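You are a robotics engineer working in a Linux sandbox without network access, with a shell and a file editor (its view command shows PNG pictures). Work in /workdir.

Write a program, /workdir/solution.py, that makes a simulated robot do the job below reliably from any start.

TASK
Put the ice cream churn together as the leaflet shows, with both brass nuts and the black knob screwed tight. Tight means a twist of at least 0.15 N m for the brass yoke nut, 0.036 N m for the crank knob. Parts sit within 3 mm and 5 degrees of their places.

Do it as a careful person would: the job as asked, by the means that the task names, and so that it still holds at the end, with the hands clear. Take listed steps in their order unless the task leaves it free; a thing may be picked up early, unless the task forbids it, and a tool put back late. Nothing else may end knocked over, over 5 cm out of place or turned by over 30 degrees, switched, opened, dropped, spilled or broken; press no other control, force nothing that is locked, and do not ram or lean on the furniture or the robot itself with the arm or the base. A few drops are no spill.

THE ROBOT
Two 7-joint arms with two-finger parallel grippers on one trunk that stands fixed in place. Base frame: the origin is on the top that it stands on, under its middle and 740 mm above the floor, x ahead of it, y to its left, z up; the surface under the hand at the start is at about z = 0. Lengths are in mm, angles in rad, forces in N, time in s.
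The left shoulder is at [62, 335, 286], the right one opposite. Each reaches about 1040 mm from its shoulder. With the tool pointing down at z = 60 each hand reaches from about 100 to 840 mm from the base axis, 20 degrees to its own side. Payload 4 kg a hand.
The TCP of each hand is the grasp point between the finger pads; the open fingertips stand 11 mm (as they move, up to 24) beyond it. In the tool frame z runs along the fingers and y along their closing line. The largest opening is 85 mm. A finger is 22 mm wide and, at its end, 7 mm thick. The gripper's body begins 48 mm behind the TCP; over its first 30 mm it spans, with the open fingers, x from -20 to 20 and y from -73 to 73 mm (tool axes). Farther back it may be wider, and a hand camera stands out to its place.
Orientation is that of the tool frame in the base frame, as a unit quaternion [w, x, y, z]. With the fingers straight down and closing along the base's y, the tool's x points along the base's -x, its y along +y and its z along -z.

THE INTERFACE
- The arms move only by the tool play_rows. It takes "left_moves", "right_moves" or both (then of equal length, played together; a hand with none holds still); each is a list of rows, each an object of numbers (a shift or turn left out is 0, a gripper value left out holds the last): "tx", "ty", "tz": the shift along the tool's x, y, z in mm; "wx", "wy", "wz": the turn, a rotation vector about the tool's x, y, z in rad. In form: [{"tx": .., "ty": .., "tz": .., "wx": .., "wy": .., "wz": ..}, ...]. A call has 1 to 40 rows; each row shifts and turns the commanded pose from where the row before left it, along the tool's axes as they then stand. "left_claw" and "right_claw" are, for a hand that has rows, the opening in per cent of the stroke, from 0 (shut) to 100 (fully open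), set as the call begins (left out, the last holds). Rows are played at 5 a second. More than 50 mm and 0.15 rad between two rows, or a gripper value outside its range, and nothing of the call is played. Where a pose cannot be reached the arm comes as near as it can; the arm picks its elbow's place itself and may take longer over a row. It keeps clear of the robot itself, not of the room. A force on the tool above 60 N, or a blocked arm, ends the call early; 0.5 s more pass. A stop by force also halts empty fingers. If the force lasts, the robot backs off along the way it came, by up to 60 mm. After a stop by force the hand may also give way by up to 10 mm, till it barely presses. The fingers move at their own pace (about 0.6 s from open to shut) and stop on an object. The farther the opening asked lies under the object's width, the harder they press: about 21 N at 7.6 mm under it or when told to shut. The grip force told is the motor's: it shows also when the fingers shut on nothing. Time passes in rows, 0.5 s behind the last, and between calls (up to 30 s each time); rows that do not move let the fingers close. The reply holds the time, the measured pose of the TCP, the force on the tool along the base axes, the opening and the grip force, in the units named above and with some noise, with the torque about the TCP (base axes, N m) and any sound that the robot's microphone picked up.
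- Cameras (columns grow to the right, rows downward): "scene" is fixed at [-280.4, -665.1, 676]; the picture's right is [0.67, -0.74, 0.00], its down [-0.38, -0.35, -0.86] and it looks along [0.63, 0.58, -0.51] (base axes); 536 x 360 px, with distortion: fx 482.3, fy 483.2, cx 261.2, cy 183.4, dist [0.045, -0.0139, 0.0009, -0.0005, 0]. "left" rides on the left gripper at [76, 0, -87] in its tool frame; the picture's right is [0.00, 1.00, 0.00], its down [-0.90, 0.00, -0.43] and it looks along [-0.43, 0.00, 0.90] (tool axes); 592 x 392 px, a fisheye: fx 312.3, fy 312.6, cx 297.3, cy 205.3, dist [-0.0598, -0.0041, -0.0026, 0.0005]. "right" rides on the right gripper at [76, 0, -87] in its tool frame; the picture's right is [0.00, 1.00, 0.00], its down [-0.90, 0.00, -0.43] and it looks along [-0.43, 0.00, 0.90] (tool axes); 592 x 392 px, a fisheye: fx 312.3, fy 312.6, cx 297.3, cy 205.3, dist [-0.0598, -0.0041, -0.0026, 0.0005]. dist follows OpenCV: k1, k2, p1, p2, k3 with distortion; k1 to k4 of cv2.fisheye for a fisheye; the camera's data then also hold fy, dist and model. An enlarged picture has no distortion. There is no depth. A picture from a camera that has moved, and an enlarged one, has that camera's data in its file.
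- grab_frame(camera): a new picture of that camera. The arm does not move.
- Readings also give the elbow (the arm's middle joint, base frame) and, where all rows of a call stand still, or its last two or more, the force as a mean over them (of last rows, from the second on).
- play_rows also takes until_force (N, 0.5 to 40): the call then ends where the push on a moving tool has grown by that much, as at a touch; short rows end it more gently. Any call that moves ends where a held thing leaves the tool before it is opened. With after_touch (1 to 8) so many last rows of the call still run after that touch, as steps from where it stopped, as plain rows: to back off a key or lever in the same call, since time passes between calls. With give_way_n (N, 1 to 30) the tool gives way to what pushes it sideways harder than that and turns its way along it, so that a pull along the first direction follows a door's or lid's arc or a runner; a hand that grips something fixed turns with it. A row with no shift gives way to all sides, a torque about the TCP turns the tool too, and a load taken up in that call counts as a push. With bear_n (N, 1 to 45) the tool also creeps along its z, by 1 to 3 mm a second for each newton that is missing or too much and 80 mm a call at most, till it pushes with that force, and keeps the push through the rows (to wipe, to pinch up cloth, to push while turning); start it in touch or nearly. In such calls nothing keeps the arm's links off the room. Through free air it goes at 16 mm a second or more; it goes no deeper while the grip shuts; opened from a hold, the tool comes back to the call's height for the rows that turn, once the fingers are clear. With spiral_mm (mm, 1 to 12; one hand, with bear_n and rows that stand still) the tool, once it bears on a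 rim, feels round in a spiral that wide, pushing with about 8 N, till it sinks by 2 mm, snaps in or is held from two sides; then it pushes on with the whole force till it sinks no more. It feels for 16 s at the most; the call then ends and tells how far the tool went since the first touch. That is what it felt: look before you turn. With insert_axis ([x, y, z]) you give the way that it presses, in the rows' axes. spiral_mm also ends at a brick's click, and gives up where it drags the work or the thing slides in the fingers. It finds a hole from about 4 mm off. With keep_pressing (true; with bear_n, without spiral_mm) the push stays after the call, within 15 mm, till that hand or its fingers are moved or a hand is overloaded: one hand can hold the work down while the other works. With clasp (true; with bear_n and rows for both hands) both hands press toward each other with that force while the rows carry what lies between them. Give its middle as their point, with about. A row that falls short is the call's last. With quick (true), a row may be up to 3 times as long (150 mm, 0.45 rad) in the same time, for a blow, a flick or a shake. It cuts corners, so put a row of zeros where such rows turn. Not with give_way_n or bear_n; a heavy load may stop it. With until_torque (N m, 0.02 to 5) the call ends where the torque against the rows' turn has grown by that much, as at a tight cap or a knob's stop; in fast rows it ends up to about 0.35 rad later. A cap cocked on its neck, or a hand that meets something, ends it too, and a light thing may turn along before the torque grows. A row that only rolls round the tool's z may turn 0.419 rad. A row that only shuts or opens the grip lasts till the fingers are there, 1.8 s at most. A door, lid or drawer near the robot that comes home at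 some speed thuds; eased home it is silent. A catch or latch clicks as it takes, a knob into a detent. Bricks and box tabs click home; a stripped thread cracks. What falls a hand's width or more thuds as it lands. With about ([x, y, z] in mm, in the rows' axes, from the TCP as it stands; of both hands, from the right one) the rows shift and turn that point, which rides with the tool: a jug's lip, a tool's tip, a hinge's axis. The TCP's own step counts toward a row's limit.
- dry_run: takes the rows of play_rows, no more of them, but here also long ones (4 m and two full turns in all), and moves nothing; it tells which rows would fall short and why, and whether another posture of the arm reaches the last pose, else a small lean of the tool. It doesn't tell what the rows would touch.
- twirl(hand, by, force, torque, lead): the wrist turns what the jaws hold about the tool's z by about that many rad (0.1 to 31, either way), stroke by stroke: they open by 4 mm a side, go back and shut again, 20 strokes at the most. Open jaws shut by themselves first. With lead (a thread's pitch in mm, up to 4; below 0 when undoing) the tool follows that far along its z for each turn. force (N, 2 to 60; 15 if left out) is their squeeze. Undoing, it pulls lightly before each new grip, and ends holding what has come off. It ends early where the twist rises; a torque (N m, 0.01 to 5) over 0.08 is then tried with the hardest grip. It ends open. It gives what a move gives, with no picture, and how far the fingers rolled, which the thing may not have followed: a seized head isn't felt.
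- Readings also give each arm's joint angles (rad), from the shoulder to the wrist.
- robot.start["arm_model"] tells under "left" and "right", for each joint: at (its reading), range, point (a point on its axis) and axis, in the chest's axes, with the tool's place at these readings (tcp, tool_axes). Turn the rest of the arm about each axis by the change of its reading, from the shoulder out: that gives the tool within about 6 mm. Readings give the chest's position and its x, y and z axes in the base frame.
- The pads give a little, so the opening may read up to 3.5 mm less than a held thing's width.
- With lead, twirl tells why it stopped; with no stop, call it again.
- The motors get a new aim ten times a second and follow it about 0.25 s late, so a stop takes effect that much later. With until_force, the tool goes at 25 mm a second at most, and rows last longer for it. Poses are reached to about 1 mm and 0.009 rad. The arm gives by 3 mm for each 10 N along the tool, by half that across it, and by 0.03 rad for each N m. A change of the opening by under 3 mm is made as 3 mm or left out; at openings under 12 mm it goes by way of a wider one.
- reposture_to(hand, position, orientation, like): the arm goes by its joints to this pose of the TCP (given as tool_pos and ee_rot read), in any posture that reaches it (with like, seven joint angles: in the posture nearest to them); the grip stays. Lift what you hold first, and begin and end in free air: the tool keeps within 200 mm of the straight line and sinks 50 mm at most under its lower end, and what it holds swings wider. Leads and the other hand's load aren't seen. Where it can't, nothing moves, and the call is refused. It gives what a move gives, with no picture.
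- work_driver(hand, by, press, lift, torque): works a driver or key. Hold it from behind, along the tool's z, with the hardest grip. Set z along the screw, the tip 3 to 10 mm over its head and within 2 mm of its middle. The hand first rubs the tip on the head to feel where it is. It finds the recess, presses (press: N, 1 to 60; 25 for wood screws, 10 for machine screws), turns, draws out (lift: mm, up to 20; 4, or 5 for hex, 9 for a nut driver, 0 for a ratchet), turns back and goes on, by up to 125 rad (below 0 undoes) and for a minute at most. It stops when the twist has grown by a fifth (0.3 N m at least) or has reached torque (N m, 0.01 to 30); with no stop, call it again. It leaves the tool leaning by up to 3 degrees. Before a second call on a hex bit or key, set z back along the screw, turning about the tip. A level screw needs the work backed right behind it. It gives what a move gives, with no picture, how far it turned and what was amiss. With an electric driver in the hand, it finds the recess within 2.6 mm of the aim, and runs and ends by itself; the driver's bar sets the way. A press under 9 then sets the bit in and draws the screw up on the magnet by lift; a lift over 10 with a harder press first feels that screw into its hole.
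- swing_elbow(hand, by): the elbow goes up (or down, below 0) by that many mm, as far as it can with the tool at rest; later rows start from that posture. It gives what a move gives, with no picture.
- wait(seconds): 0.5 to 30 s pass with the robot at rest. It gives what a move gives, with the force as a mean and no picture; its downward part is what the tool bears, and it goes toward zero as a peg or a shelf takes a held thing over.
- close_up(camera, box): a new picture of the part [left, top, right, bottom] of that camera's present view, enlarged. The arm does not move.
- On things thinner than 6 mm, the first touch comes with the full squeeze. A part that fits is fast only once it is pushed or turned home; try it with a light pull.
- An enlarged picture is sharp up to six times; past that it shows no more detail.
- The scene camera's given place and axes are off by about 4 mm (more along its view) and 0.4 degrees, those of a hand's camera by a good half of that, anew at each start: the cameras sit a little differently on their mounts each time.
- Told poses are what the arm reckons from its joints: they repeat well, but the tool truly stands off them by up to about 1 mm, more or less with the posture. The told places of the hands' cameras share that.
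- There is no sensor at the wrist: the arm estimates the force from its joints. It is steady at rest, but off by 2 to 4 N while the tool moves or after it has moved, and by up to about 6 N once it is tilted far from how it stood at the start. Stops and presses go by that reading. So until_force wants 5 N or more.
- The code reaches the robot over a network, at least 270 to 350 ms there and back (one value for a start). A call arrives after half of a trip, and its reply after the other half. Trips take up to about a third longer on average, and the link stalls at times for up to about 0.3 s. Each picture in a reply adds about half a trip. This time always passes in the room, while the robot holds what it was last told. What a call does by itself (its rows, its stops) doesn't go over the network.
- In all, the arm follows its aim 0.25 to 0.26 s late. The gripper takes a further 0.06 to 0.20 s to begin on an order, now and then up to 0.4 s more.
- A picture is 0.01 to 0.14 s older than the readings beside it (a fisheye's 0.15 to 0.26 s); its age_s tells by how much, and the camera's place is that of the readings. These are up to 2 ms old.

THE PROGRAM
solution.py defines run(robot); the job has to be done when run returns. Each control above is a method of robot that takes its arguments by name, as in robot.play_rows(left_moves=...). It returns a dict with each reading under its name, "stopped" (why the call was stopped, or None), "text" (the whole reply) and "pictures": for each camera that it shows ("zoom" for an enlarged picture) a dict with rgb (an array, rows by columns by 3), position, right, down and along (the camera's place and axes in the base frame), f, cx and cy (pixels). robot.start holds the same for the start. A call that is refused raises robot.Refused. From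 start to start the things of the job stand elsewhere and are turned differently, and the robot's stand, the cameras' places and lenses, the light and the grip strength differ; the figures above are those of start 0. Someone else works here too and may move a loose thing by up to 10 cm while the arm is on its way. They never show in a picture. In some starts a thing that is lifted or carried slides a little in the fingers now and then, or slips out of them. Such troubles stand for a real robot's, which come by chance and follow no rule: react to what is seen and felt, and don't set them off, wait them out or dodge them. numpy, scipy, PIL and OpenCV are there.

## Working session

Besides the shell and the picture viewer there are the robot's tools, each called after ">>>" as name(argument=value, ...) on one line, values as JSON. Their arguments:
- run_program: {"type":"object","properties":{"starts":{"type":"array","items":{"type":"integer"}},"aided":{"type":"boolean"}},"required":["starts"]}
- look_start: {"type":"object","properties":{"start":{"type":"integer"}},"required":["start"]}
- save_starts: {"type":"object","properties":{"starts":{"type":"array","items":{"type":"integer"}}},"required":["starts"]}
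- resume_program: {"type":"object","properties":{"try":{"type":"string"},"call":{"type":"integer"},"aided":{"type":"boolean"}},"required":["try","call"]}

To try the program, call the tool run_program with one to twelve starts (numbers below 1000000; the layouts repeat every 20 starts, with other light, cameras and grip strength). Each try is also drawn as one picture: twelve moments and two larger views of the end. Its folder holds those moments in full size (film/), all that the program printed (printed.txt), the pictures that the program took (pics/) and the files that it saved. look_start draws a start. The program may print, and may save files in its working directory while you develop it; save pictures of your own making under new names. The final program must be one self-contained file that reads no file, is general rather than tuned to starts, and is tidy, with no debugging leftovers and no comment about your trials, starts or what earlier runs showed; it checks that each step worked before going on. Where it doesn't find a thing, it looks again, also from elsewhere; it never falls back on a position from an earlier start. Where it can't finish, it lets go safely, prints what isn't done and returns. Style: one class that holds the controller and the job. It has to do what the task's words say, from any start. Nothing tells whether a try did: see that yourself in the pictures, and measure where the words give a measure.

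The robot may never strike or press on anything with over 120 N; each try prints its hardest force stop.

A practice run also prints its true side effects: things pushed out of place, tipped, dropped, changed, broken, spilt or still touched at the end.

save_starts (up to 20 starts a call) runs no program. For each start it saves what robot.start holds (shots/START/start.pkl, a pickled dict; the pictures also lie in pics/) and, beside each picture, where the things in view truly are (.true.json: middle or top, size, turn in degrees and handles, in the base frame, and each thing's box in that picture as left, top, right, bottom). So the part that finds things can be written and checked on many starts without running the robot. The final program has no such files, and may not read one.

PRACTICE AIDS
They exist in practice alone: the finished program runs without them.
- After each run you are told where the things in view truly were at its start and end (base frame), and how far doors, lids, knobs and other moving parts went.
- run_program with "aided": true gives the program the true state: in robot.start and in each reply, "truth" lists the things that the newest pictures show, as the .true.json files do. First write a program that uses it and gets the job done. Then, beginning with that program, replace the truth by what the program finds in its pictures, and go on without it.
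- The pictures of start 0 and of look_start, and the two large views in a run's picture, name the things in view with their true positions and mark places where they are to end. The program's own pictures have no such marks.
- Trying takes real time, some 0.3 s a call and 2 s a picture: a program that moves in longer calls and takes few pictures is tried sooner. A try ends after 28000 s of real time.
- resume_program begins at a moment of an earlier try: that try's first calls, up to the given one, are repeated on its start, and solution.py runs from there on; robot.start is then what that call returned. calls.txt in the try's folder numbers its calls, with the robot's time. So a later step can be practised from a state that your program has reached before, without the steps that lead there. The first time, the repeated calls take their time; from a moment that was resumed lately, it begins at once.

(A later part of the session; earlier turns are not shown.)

```bash
cd /workdir; wc -l src/*; sed -n 1,440p src/f_job.py
```

```text
   246 src/a_geom.py
   171 src/b_parts.py
   167 src/c_fit.py
   189 src/cs_search.py
    78 src/d_arm.py
   202 src/e_plan.py
   961 src/f_job.py
  2014 total
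# ---------------------------------------------------------------- the job

ORDER = ("can", "dasher", "cover", "yoke", *NUTS, "crank", "knob")

# For each part: the height of its foot when it is put in place, and when it first meets the churn.
SEATS = {"can": (14, 144), "dasher": (18, 144), "cover": (116, 183), "yoke": (124, 164),
         NUTS[0]: (136, 144), NUTS[1]: (136, 144), "crank": (159, 183), "knob": (175.3, 183)}
SCREWED_DOWN = {NUTS[0]: 129.5, NUTS[1]: 129.5, "knob": 171.2}
LEVEL_DOUBT = (0.003, 0.003, 0.1, 3, 3, 0.7)
ALL_ROUND = np.arange(0, 360, 30) * DEG
FINE = (2, 1.2, 0.7, 0.4, 0.25, 0.25)
TRUNK = (-100, 0)


class ChurnBuilder:
    """Drives the robot and does the job. A step that goes wrong raises RuntimeError and is tried anew."""

    def __init__(self, robot):
        self.robot, self.state = robot, robot.start
        self.arms, self.cameras = {}, {}
        for hand in HANDS:
            picture = robot.start["pictures"][hand]
            self.arms[hand] = arm_layout(robot.start["arm_model"][hand], robot.start["chest position"])
            self.cameras[hand] = Record(lens=make_view(picture, None), offset=np.eye(4),
                                        mount=inverse(self.tool(hand)) @ told_pose(picture))
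        self.things = catalogue()
        self.pillars = robot_shape([arm.shoulder for arm in self.arms.values()]).cloud
        self.stud, self.stud_sides = stud_shape(), {}
        self.mounted, self.offered = set(), set()
        self.load = self.holder = None
        self.parked, self.mishaps = set(), dict.fromkeys(HANDS, 0)
        self.first_views = []

    # ------------------------------------------------------------ the arms

    def call(self, name, **arguments):
        reply = getattr(self.robot, name)(**arguments)
        if "clock" in reply:
            self.state = reply
        return reply

    def tool(self, hand):
        w, x, y, z = self.state[hand + "_ee_rot"]
        return frame(*Rotation.from_quat([x, y, z, w]).as_matrix().T, self.state[hand + "_tool_pos"])

    def opening(self, hand):
        return self.state[hand + "_gripper_width"]

    def joints(self, hand):
        return np.array(self.state[hand + "_joint angles"])

    def wound_up(self, hand):
        """Whether one of the arm's rolling joints is near its end."""
        return np.abs(self.joints(hand)[:6:2]).max() > 2

    def carries(self, hand):
        return self.load is not None and self.load.hand == hand

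    def free_hands(self):
        return [hand for hand in HANDS if not self.carries(hand) and hand != self.holder]

    def play(self, hand, rows, opening=None, **options):
        """Plays rows. Tells whether a touch ended them."""
        if opening is not None:
            options[hand + "_claw"] = float(np.clip(100 * opening / WIDE_OPEN, 0, 100))
        self.parked.discard(hand)
        for first in range(0, len(rows), 40):
            reply = self.call("play_rows", **{hand + "_moves": rows[first:first + 40]}, **options)
            short = "out of reach" in reply["text"]
            if reply["stopped"] or short:
                break
        self.check_load(hand, reply["stopped"])
        if short or reply["stopped"] and not options.keys() & {"until_force", "bear_n"}:
            raise RuntimeError(f"the {hand} arm stopped short: {reply['stopped'] or 'out of reach'}")
        return bool(reply["stopped"])

    def check_load(self, hand, stopped):
        if self.carries(hand):
            if stopped:
                self.call("wait", seconds=0.5)
            if self.opening(hand) < self.load.site.width - 5:
                name, self.load = self.load.name, None
                raise RuntimeError(f"the {name} slipped out of the fingers")

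    def move(self, hand, *goals, step=45, **options):
        """Goes in straight lines through the goals."""
        poses = [self.tool(hand)]
        for goal in goals:
            if not np.allclose(goal, poses[-1], atol=1e-3):
                poses += between(poses[-1], goal, step)
        return len(poses) > 1 and self.play(hand, rows_through(poses), **options)

    def roll(self, hand, angle, **options):
        count = int(abs(angle) / 0.41) + 1
        self.play(hand, [{"wz": float(angle / count)}] * count, **options)

    def set_fingers(self, hand, opening):
        self.play(hand, [{}], opening)

    def feel_down(self, hand, *goals):
        """Goes slowly through the goals, on a way that should be free."""
        if self.move(hand, *goals, until_force=12):
            if self.carries(hand):
                self.load.direct, self.load.bumped = False, True
            self.move(hand, shift(0, 0, 8) @ self.tool(hand))
            raise RuntimeError(f"the {hand} hand met something on its way")

    def others(self, *skipped):
        """The things whose places are known, but for the boards and those skipped."""
        return [(item.body, item.pose, 0.5) for name, item in self.things.items()
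                if item.pose is not None and name not in (*BOARDS, *skipped)]

    def boards(self):
        return [self.things[name].pose for name in BOARDS if self.things[name].pose is not None]

    def scene(self, *skipped, extra=()):
        clouds = [apply(pose, body.cloud) for body, pose, _ in self.others(*skipped)]
        cloud = np.vstack([self.pillars, *extra, *clouds])
        return Record(cloud=cloud, columns=cloud.T.astype(np.float32, "C"), tree=cKDTree(cloud), boards=self.boards())

    def cargo(self, name, held):
        cloud = self.things[name].body.cloud
        return apply(held, cloud[::len(cloud) // 400 + 1])

    def effort(self, hand, tools):
        """What it costs a hand to go to each of these poses."""
        tools, start = np.asarray(tools), self.tool(hand)
        swing = np.array([angle_between(start, tool) for tool in tools])
        far = np.abs(tools[:, 1, 3] - self.arms[hand].shoulder[1]) / 400
        return strain(self.arms[hand], tools) + 0.15 * swing + far + 0.7 * (hand in self.parked)

    def can_follow(self, hand, poses):
        rows = rows_through([self.tool(hand), *poses])
        return "would fall short" not in self.call("dry_run", **{hand + "_moves": rows})["text"]

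    def travel(self, plan, may_swing=True):
        """Takes a hand up, across and down to the plan's goal, if from there it can go on through
        the poses that the plan holds under `then`, and up again."""
        hand, arm, tool, scene = plan.hand, self.arms[plan.hand], self.tool(plan.hand), self.scene()
        load = self.cargo(self.load.name, self.load.held) if self.carries(hand) else None
        width = self.opening(hand) if plan.opening is None else plan.opening
        exits = ways_out(scene, arm, tool, self.opening(hand), load)[1]
        room, entries = ways_out(scene, arm, plan.goal, width, load)
        if room < -1:
            return False
        onward = [*plan.then, *(shift(0, 0, 80) @ pose for pose in plan.then[-1:])]

        def winding(path):
            roll = sum(row["wz"] for row in rows_through(path))
            return max(abs(self.joints(hand)[6] + arm.senses[6] * roll), 2) + 0.1 * abs(roll)

        for out, back in product(exits, entries):
            paths = [way_across(scene, arm, out[-1], back[-1], width, load, long_way) for long_way in (False, True)]
            for path in sorted(filter(None, paths), key=winding):
                if self.can_follow(hand, [*out[1:], *path[:-1:3], path[-1], *back[::-1], *onward]):
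                    self.move(hand, *out, path[0], step=25)
                    self.move(hand, *path[1:], opening=plan.opening, step=45 if load is None else 23)
                    return self.descend(plan, back)
        up, over = (raised(paths[-1][-1], CEILING + 120, width, load) for paths in (exits, entries))
        return (may_swing and self.swing(hand, [*exits[-1], up], [over, *entries[-1][::-1], *onward])
                and self.descend(plan, entries[-1]))

    def descend(self, plan, way_out):
        """Follows a way out backwards, feeling for anything in the way."""
        self.move(plan.hand, way_out[-1])
        if plan.opening is not None and abs(self.opening(plan.hand) - plan.opening) > 2.5:
            self.set_fingers(plan.hand, plan.opening)
        if not np.allclose(way_out[-1], plan.goal):
            self.feel_down(plan.hand, *way_out[-2::-1])
        return True

    def swing(self, hand, rise, path):
        """Lifts a hand, and takes it by its joints to the start of a path, in a posture that suits all of that."""
        joints, room = postures(self.arms[hand], path)
        room = room.min(0) * (np.abs(np.diff(joints, axis=0)).max((0, 2)) < 3)
        if room.max() <= 0 or not self.can_follow(hand, rise[1:]):
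            return False
        self.move(hand, *rise, step=25)
        cost = 0.1 * np.abs(joints[0] - self.joints(hand)).sum(-1) + norm(joints[0, :, :6:2])
        like = joints[0, (cost - 4 * np.minimum(room, 0.5) + 100 * (room <= 0)).argmin()]
        return self.reposture(hand, path[0], like) and self.can_follow(hand, path[1:])

    def reposture(self, hand, goal, like):
        x, y, z, w = Rotation.from_matrix(goal[:3, :3]).as_quat().tolist()
        try:
            self.call("reposture_to", hand=hand, position=goal[:3, 3].tolist(), orientation=[w, x, y, z],
                      like=like.tolist())
        except self.robot.Refused:
            return False
        self.check_load(hand, self.state["stopped"])
        return norm(self.tool(hand)[:3, 3] - goal[:3, 3]) < 5

    def park(self, hand):
        """Takes a hand out of the way, to its own side, and there unwinds the arm's rolling joints."""
        if hand in self.parked or hand == self.holder:
            return
        side = np.sign(self.arms[hand].shoulder[1])
        for place, yaw in product(((480, 540, 400), (320, 560, 390)), (-150, 150, 90, -90)):
            goal = pointing_down(np.multiply(place, (1, side, 1)), side * yaw * DEG)
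            if self.travel(Record(hand=hand, goal=goal, then=(), opening=None if self.carries(hand) else WIDE_OPEN)):
                plain = min(postures(self.arms[hand], [goal])[0][0], key=lambda joints: norm(joints[:6:2]))
                for _ in range(3):
                    if norm((plain - self.joints(hand))[:6:2]) > 1:
                        self.reposture(hand, goal, plain)
                self.parked.add(hand)
                return
        raise RuntimeError(f"the {hand} hand finds no way aside")

    def reach_first(self, plans, tries=10):
        """Travels to the goal of the first plan that works out, with the other hand out of the way."""
        failed = []
        for _, plan in plans:
            if any(plan.hand == other.hand and angle_between(plan.goal, other.goal) < 0.4
                   and norm(plan.goal[:3, 3] - other.goal[:3, 3]) < 130 for other in failed):
                continue
            self.park(HANDS[plan.hand == HANDS[0]])
            if self.travel(plan, may_swing=not self.carries(plan.hand)):
                return plan
            failed.append(plan)
            if len(failed) == tries:
                break
        for plan in failed:
            if self.carries(plan.hand) and self.travel(plan):
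                return plan
        return None

    # ------------------------------------------------------------ looking

    def picture(self, hand, centre, radius=None, settle=True):
        """A hand camera's enlarged view of a ball, or a wide one round its centre."""
        if settle:
            self.call("wait", seconds=0.5)
        camera, tool = self.cameras[hand], self.tool(hand)
        camera.lens.pose = tool @ camera.mount @ camera.offset
        size = np.array(camera.lens.image.shape[1::-1])
        half = 135
        if radius is not None:
            span = np.arcsin(min(1, radius / norm(centre - camera.lens.pose[:3, 3])))
            half = np.clip(camera.lens.focal[0] * span, 50, 170)
        middle = np.clip(project(camera.lens, np.array([centre], float))[0], half, size - half)
        box = [int(edge) for edge in (*(middle - half), *(middle + half))]
        picture = self.call("close_up", camera=hand, box=box)["pictures"]["zoom"]
        fingers = hand_shape(hand_boxes(self.opening(hand))[:5])
        view = make_view(picture, told_pose(picture) @ camera.offset, [(fingers, tool, 0.5)])
        view.told, view.hand = told_pose(picture), hand
        return view

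    def face(self, eye, target, hands=None, yaws=range(0, 360, 30)):
        """Brings the camera of a free hand to the eye point, facing the target. Gives that hand."""
        scene, options = self.scene(), []
        sight = unit(np.subtract(target, eye))
        for hand in hands or self.free_hands():
            for yaw, pitch in product(yaws, (-15, 0, 15, 30, 45)):
                tool = pointing_down((0, 0, 0), yaw * DEG, pitch * DEG)
                x, y, z = sight @ tool[:3, :3]
                ahead, aside = np.arctan2(-x, z) / DEG, np.arcsin(y) / DEG
                if 0 < ahead < 33 and abs(aside) < 20:
                    tool[:3, 3] = eye - apply(tool, self.cameras[hand].mount[:3, 3])
                    cost = (abs(ahead - 16) + abs(aside)) / 35 + abs(pitch) / 60 + self.effort(hand, [tool])[0]
                    options.append((cost, Record(hand=hand, goal=tool, then=(), opening=WIDE_OPEN)))
        plans = cheapest_first(options, lambda plan: crowding(clearance(scene, plan.goal, WIDE_OPEN) - 5))
        plan = self.reach_first(plans, 4)
        return plan and plan.hand

    def survey(self, attempt=0):
        """Wide views of the whole table, from other places at each further attempt."""
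        rows, views = ((300, 440), (480, 230), (350, 560), (560, 200))[attempt], []
        for k, y in enumerate(range(-380, 541, 80)):
            spot = np.array([rows[k % 2], y, 0.0])
            if hand := self.face(spot + 448 * Z, spot):
                views.append(self.picture(hand, spot))
        if len(views) < 2:
            raise RuntimeError("the hands cannot get a view of the table")
        return views

    def set_up(self):
        """Finds the pail, learns from it how the cameras sit, and finds everything else."""
        self.clear_hands()
        views = self.first_views = self.survey(bool(self.first_views))
        self.take_stock(views, ("pail", "leaflet"), least=0.33)    # the views agree less well before calibration
        pail = self.things["pail"]
        if pail.pose is None:
            raise RuntimeError("the pail is not to be seen")
        for hand in sorted(HANDS, key=self.parked.__contains__):
            centre, round_views = apply(pail.pose, (0, 0, 100)), []
            for yaw in (45, 135, 225, 315):
                if self.face(centre - 76 * compass(yaw * DEG) + 265 * Z, centre, [hand], [yaw]):
                    round_views.append(self.picture(hand, centre, 115))
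            pose, offset = calibrate(pail.body, with_lugs(pail.pose, round_views), round_views)
            if len(round_views) < 3 or agreement(pail.body, pose, round_views)[0] < 0.6:
                raise RuntimeError("the pail is not where it was")
            self.cameras[hand].offset = offset
            self.note("pail", pose)
        for view in views:
            view.pose = view.told @ self.cameras[view.hand].offset
        self.things["leaflet"].pose = None
        self.take_stock(views, ("leaflet", "basket", *BOARDS))
        self.take_stock(views, [name for name in self.things if name in ORDER])

    def loose_things(self):
        return [name for name in self.things if name not in self.mounted and not (self.load and self.load.name == name)]

    def note(self, name, pose):
        """Notes a thing's pose. What is mounted goes along with a pail that has moved."""
        item = self.things[name]
        if name == "pail":
            old = pose if item.pose is None else item.pose
            pose = upright(pose[:3, 3] * (1, 1, 0), heading(old) + wrap(heading(pose) - heading(old), np.pi))
            step = pose @ inverse(old)
            if norm(pose[:3, 3] - old[:3, 3]) + 90 * abs(heading(step)) > 3:
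                for part in self.mounted:
                    self.things[part].pose = step @ self.things[part].pose
        item.pose = pose

    def still_there(self, name, views):
        """Whether the views leave no doubt that a thing is where it was, or hardly show that place."""
        item, others = self.things[name], self.others(name)
        views = [view for view in views if in_picture(view, project(view, apply(item.pose, [item.body.centre])), 30)[0]
                 and len(visible_edges(item.body, item.pose, view, others)) > 25]
        if len(views) < 2:
            return True
        if name == "pail":
            return self.follow_pail(item.pose, views)
        return best_fit(item.body, [item.pose], views, (0.05, 0.05, 0.1, 3, 3, 2) if item.grips else LEVEL_DOUBT,
                        others)[1] > 0.3

    def follow_pail(self, start, views):
        """Notes the pail's pose if it is near this start; its lugs, or the yoke on them, tell its heading."""
        pail, yoke = self.things["pail"], self.things["yoke"].body
        loose = self.others("pail", *self.mounted)
        pose = best_fit(pail.body, with_neighbours(start, 8), views, LEVEL_DOUBT, loose)[0]
        if "yoke" in self.mounted:
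            starts = [pose @ upright(Z * LUG_TOP, spin * DEG) for spin in range(0, 180, 3)]
            scores = np.array([agreement(yoke, seat, views, loose, 1.5)[0] for seat in starts])
            seat = best_fit(yoke, [starts[0], starts[scores.argmax()]], views, LEVEL_DOUBT, loose)[0]
            pose = upright(pose[:3, 3], heading(seat))
        else:
            pose = fit(pail.body, with_lugs(pose, views), views, LEVEL_DOUBT, loose)
        mounted = [(self.things[name].body, pose @ inverse(pail.pose) @ self.things[name].pose, 0.5)
                   for name in self.mounted]
        found = agreement(pail.body, pose, views, loose + mounted)[0] > 0.36
        if found:
            self.note("pail", pose)
        return found

    def take_stock(self, views, names, wanted=None, least=0.48):
        """Searches the views for those of the things that are not where they were, hardest for the one wanted."""
        gone = [name for name in names if self.things[name].pose is None or not self.still_there(name, views)]
        if not gone:
            return
        for name in set(gone) - {"pail"}:
            self.things[name].pose = None
        volume = edge_volume(views)
        for name in gone:
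            item, others = self.things[name], self.others(name, *(self.mounted if name == "pail" else ()))
            if name in BOARDS:
                others += [(item.body, pose, 0.5) for pose in self.boards()]
            boards = self.boards() if item.grips else ()
            pose, score = search(volume, views, item, item.rests, others, boards)
            if name == wanted and score < 0.85:
                fresh = [changes(view, self.first_views) for view in views]
                fallen = search(edge_volume(fresh), fresh, item, item.rests + tumbles(item), others, boards)
                if fallen[1] > min(score, 0.6):
                    pose, score = fallen
            if score > least:
                self.note(name, pose)
                if name == "pail":
                    self.follow_pail(pose, views)

    def look_round(self, name):
        """Close and wide views of a thing from three sides."""
        item, others = self.things[name], self.others(name)
        centre, close, wide = apply(item.pose, item.body.centre), [], []
        top = centre + Z * (apply(item.pose, item.body.corners)[:, 2].max() - centre[2])
        for side in (90, 180, 270, 0, 135, 315, 225, 45):
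            eye = centre + 75 * compass(side * DEG) + Z * max(345 - centre[2], 2.2 * item.body.radius)
            if any(hidden(body.solids, apply(inverse(pose), [top]), apply(inverse(pose), eye), 0)[0]
                   for body, pose, _ in others if name not in self.mounted):
                continue
            if hand := self.face(eye, centre):
                close.append(self.picture(hand, centre, item.body.radius + 12))
                wide.append(self.picture(hand, centre, settle=False))
            if len(close) == 3:
                break
        return close, wide

    def inspect(self, name):
        """Measures a thing's pose from close by, and sees whether its neighbours are still there.
        Tells whether it was where it was thought to be."""
        close, wide = self.look_round(name)
        if len(close) < 2:
            self.rule_out(name)
            return False
        neighbours = [other for other in self.loose_things() if other != name and self.things[other].pose is not None
                      and (other == "pail" or self.things[other].grips)]
        if not all([self.still_there(other, wide) for other in neighbours]):
            self.take_stock(self.survey(), self.loose_things())
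            return False
        if name in self.mounted:
            self.anchor(close, wide)
        pose, score = self.measure(name, close)
        if score > 0.38:
            self.note(name, pose)
            if name == "can" and name not in self.mounted:
                self.find_mouth(close)
            return True
        self.rule_out(name)
        self.take_stock(wide, [name], name)
        return False

    def anchor(self, close, wide):
        """Corrects each close view's pose by where the wide view taken with it shows the pail."""
        pail = self.things["pail"]
        for near, far in zip(close, wide):
            seen = fit(pail.body, pail.pose, [far], (0.01, 0.01, 0.01, 2, 2, 2), self.others("pail"))
            near.pose = pail.pose @ inverse(seen) @ near.pose

    def rule_out(self, name):
        item = self.things[name]
        item.ruled_out, item.pose = [item.pose, *item.ruled_out[:1]], None
        self.mounted.discard(name)

    def find_mouth(self, views):
        """Tells the can's ends apart: their outlines are alike, but the closed one looks plain."""
        can, others = self.things["can"], self.others("can")
        disc = np.vstack([circle(radius, 108, sides=24) for radius in (6, 12, 17, 21)])
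        ways = sorted((can.pose, can.pose @ turn(X * np.pi, 54 * Z)), key=lambda pose: pose[0, 2] - 3 * pose[2, 2])
        for pose, other in (ways, ways[::-1]):
            if pose[2, 2] < 0.8:
                end = apply(pose, 108 * Z)
                hand = self.face(end + 220 * pose[:3, 2] + 300 * Z, end)
                views = [self.picture(hand, end, 80)] if hand else []
            seen = [fit(can.body, pose, [view], (0.01, 0.01, 0.01, 2, 2, 1), others) for view in views]
            contrasts = [contrast(view, apply(where, disc), others) for view, where in zip(views, seen)]
            if any(contrasts):
                can.pose = pose if max(contrasts) > 0.14 else other
                return

    def measure(self, name, views):
        """A part's pose in the views and how well it fits them; level if that fits as well."""
```

```bash
cd /workdir; awk '{printf "%s:%s:%s ", $1,$2,substr($4,1,5)} END{print ""}' runs/052_start178/calls.txt | fold -w 200 | sed -n 12,45p; ls runs/052_start178/pics | grep png | tr '\n' ' '
```

```text
81.7:wait 152:282.0:close 153:283.6:play_ 154:284.9:wait 155:285.2:close 156:286.7:play_ 157:288.8:wait 158:289.1:close 159:291.3:play_ 160:298.4:play_ 161:299.7:wait 162:301.0:play_ 163:302.2:play_ 1
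64:302.6:dry_r 165:304.2:play_ 166:309.5:play_ 167:310.5:play_ 168:311.9:wait 169:312.2:close 170:312.7:close 171:313.3:dry_r 172:320.9:play_ 173:322.0:play_ 174:323.3:wait 175:323.6:close 176:324.2:c
lose 177:324.8:dry_r 178:328.0:play_ 179:329.0:play_ 180:330.4:wait 181:330.7:close 182:331.2:close 183:334.0:dry_r 184:337.3:play_ 185:338.3:play_ 186:339.6:wait 187:340.0:close 188:340.5:close 189:3
41.1:dry_r 190:342.3:play_ 191:343.4:play_ 192:344.4:play_ 193:345.8:wait 194:346.1:close 195:346.6:close 196:347.2:dry_r 197:348.3:play_ 198:349.9:play_ 199:350.9:play_ 200:352.0:play_ 201:353.3:wait
 202:353.7:close 203:354.2:close 204:360.1:dry_r 205:361.1:play_ 206:368.2:play_ 207:369.2:play_ 208:369.6:dry_r 209:369.9:dry_r 210:377.9:play_ 211:379.7:play_ 212:387.9:play_ 213:389.2:wait 214:389.
6:close 215:390.9:play_ 216:392.8:play_ 217:394.3:play_ 218:394.8:dry_r 219:398.2:play_ 220:406.2:play_ 221:407.3:play_ 222:416.0:play_ 223:417.4:wait 224:417.7:close 225:420.2:play_ 226:422.2:play_ 2
27:423.6:wait 228:424.8:play_ 229:426.0:play_ 230:426.4:dry_r 231:428.9:play_ 232:432.1:play_ 233:433.1:play_ 234:434.5:wait 235:434.8:close 236:435.4:close 237:435.9:dry_r 238:439.2:play_ 239:440.2:p
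lay_ 240:441.5:wait 241:441.9:close 242:442.4:close 243:443.0:dry_r 244:450.6:play_ 245:451.7:play_ 246:453.0:wait 247:453.3:close 248:453.9:close 249:484.4:dry_r 250:489.8:play_ 251:490.9:play_ 252:4
92.2:wait 253:492.5:close 254:493.0:close 255:493.6:dry_r 256:496.9:play_ 257:497.9:play_ 258:499.2:wait 259:499.6:close 260:500.1:close 261:500.7:dry_r 262:508.3:play_ 263:509.4:play_ 264:510.7:wait 
265:511.0:close 266:511.6:close 267:513.2:dry_r 268:514.8:play_ 269:515.8:play_ 270:519.3:play_ 271:520.7:wait 272:521.0:close 273:522.3:play_ 274:524.2:play_ 275:525.5:play_ 276:525.9:dry_r 277:528.7
:play_ 278:530.0:wait 279:530.4:dry_r 280:532.0:play_ 281:533.0:play_ 282:534.3:wait 283:534.7:close 284:535.3:dry_r 285:537.6:play_ 286:539.4:play_ 287:540.8:wait 288:541.1:close 289:541.7:dry_r 290:
543.3:play_ 291:544.4:play_ 292:545.7:wait 293:546.0:close 294:546.6:dry_r 295:548.3:play_ 296:549.3:play_ 297:550.6:wait 298:551.0:close 299:551.6:dry_r 300:554.0:play_ 301:555.0:play_ 302:556.4:wait
 303:556.7:close 304:557.3:dry_r 305:559.7:play_ 306:561.5:play_ 307:562.8:wait 308:563.2:close 309:563.7:dry_r 310:565.5:play_ 311:566.5:play_ 312:567.9:wait 313:568.2:close 314:568.8:dry_r 315:574.6
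:play_ 316:575.6:play_ 317:579.3:repos 318:579.7:dry_r 319:583.9:play_ 320:584.9:play_ 321:586.2:wait 322:586.6:close 323:587.1:dry_r 324:588.8:play_ 325:590.6:play_ 326:591.9:wait 327:592.2:close 328
:592.8:dry_r 329:594.6:play_ 330:595.7:play_ 331:597.0:wait 332:597.3:close 333:597.9:dry_r 334:599.7:play_ 335:600.7:play_ 336:602.0:wait 337:602.4:close 338:603.0:dry_r 339:604.7:play_ 340:605.8:pla
y_ 341:607.1:wait 342:607.4:close 343:637.9:dry_r 344:639.8:play_ 345:640.8:play_ 346:644.2:repos 347:644.6:dry_r 348:648.6:play_ 349:649.7:play_ 350:651.0:wait 351:651.3:close 352:651.9:close 353:652
.5:dry_r 354:655.7:play_ 355:656.7:play_ 356:658.1:wait 357:658.4:close 358:658.9:close 359:659.5:dry_r 360:667.1:play_ 361:668.2:play_ 362:669.5:wait 363:669.9:close 364:670.4:close 365:673.2:dry_r 3
66:679.0:play_ 367:680.1:play_ 368:688.3:play_ 369:688.7:dry_r 370:691.1:play_ 371:696.1:play_ 372:697.2:play_ 373:700.5:repos 374:703.7:dry_r 375:705.8:play_ 376:706.9:play_ 377:714.8:play_ 378:716.1
:wait 379:716.5:close 380:717.8:play_ 381:719.7:play_ 382:721.1:play_ 383:722.4:play_ 384:723.6:play_ 385:724.0:dry_r 386:726.6:play_ 387:728.6:play_ 388:729.6:play_ 389:730.0:dry_r 390:733.9:play_ 39
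1:734.9:play_ 392:736.2:wait 393:736.6:close 394:737.1:close 395:737.7:dry_r 396:740.9:play_ 397:742.0:play_ 398:743.3:wait 399:743.6:close 400:744.1:close 401:744.7:dry_r 402:752.4:play_ 403:753.4:pl
ay_ 404:754.8:wait 405:755.1:close 406:755.6:close 407:758.3:dry_r 408:764.0:play_ 409:765.1:play_ 410:773.3:play_ 411:773.7:dry_r 412:776.2:play_ 413:781.3:play_ 414:782.3:play_ 415:785.5:repos 416:7
88.8:dry_r 417:791.6:play_ 418:792.8:play_ 419:800.8:play_ 420:802.1:wait 421:802.4:close 422:803.7:play_ 423:805.8:play_ 424:807.2:play_ 425:808.7:play_ 426:810.0:play_ 427:810.4:dry_r 428:813.6:play
_ 429:817.1:play_ 430:818.1:play_ 431:819.4:wait 432:819.8:close 433:820.3:close 434:820.9:dry_r 435:824.1:play_ 436:825.1:play_ 437:826.5:wait 438:826.8:close 439:827.4:close 440:827.9:dry_r 441:835.
6:play_ 442:836.6:play_ 443:838.0:wait 444:838.3:close 445:838.9:close 446:841.6:dry_r 447:847.4:play_ 448:848.4:play_ 449:856.6:play_ 450:857.0:dry_r 451:859.5:play_ 452:864.7:play_ 453:865.8:play_ 4
54:869.0:repos 455:872.1:dry_r 456:874.3:play_ 457:875.3:play_ 458:883.4:play_ 459:884.7:wait 460:885.0:close 461:886.3:play_ 462:888.3:play_ 463:889.5:play_ 464:890.9:play_ 465:892.2:play_ 466:892.5:
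dry_r 467:895.0:play_ 468:897.0:play_ 469:898.0:play_ 470:898.4:dry_r 471:902.3:play_ 472:903.3:play_ 473:904.7:wait 474:905.0:close 475:905.5:close 476:906.1:dry_r 477:909.3:play_ 478:910.4:play_ 479
:911.7:wait 480:912.1:close 481:912.8:close 482:913.4:dry_r 483:921.0:play_ 484:922.0:play_ 485:923.4:wait 486:923.7:close 487:924.2:close 488:926.9:dry_r 489:932.6:play_ 490:933.7:play_ 491:941.9:pla
y_ 492:942.3:dry_r 493:944.7:play_ 494:949.8:play_ 495:950.8:play_ 496:954.1:repos 497:957.1:dry_r 498:959.1:play_ 499:960.1:play_ 500:968.1:play_ 501:969.4:wait 502:969.8:close 503:971.1:play_ 504:97
3.0:play_ 505:974.4:play_ 506:975.6:play_ 507:976.9:play_ 508:977.3:dry_r 509:979.7:play_ 510:983.1:play_ 511:984.2:play_ 512:985.5:wait 513:985.9:close 514:986.4:close 515:986.9:dry_r 516:990.2:play_
 517:991.2:play_ 518:992.6:wait 519:992.9:close 520:993.4:close 521:994.0:dry_r 522:1001.6:play_ 523:1002.7:play_ 524:1004.0:wait 525:1004.3:close 526:1004.9:close 527:1007.4:dry_r 528:1013.4:play_ 52
9:1014.4:play_ 530:1022.6:play_ 531:1023.0:dry_r 532:1025.5:play_ 533:1030.5:play_ 534:1031.5:play_ 535:1034.8:repos 536:1037.8:dry_r 537:1040.6:play_ 538:1042.4:play_ 539:1050.4:play_ 540:1051.7:wait
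 541:1052.1:close 542:1053.4:play_ 543:1055.3:play_ 544:1056.7:play_ 545:1058.2:play_ 546:1059.4:play_ 547:1059.8:dry_r 548:1062.2:play_ 549:1064.2:play_ 550:1065.3:play_ 551:1065.7:dry_r 552:1069.7:p
lay_ 553:1070.7:play_ 554:1072.1:wait 555:1072.4:close 556:1072.9:close 557:1073.5:dry_r 558:1076.8:play_ 559:1077.8:play_ 560:1079.1:wait 561:1079.5:close 562:1080.0:close 563:1080.6:dry_r 564:1088.2
:play_ 565:1089.2:play_ 566:1090.6:wait 567:1090.9:close 568:1091.5:close 569:1094.2:dry_r 570:1100.0:play_ 571:1101.0:play_ 572:1109.2:play_ 573:1109.5:dry_r 574:1112.0:play_ 575:1117.0:play_ 576:111
000_left.png 000_right.png 000_scene.png 014_zoom.png 020_zoom.png 026_zoom.png 032_zoom.png 038_zoom.png 044_zoom.png 049_zoom.png 060_zoom.png 066_zoom.png 072_zoom.png 078_zoom.png 084_zoom.png 091_zoom.png 097_zoom.png 102_zoom.png 109_zoom.png 121_zoom.png 126_zoom.png 132_zoom.png 137_zoom.png 148_zoom.png 149_zoom.png 154_zoom.png 155_zoom.png 161_zoom.png 162_zoom.png 168_zoom.png 181_zoom.png 184_zoom.png 187_zoom.png 200_zoom.png 201_zoom.png 206_zoom.png 207_zoom.png 213_zoom.png 214_zoom.png 219_zoom.png 220_zoom.png 227_zoom.png 228_zoom.png 235_zoom.png 236_zoom.png 249_zoom.png 260_zoom.png 271_zoom.png 272_zoom.png 278_zoom.png 279_zoom.png 284_zoom.png 285_zoom.png 291_zoom.png 292_zoom.png 297_zoom.png 298_zoom.png 304_zoom.png 305_zoom.png 311_zoom.png 322_zoom.png 328_zoom.png 333_zoom.png 338_zoom.png 343_zoom.png 348_zoom.png 354_zoom.png 363_zoom.png 368_zoom.png 374_zoom.png 379_zoom.png 384_zoom.png 394_zoom.png 395_zoom.png 400_zoom.png 401_zoom.png 406_zoom.png 407_zoom.png 424_zoom.png 438_zoom.png 439_zoom.png 444_zoom.png 445_zoom.png 451_zoom.png 452_zoom.png 468_zoom.png 479_zoom.png 480_zoom.png 485_zoom.png 486_zoom.png 491_zoom.png 492_zoom.png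 508_zoom.png 523_zoom.png 524_zoom.png 529_zoom.png 530_zoom.png 535_zoom.png 536_zoom.png 552_zoom.png 563_zoom.png 564_zoom.png 570_zoom.png 571_zoom.png 576_zoom.png 577_zoom.png 593_zoom.png 607_zoom.png 608_zoom.png 613_zoom.png 614_zoom.png 619_zoom.png 620_zoom.png 636_zoom.png 647_zoom.png 648_zoom.png 653_zoom.png 654_zoom.png 660_zoom.png 661_zoom.png 676_zoom.png 
```

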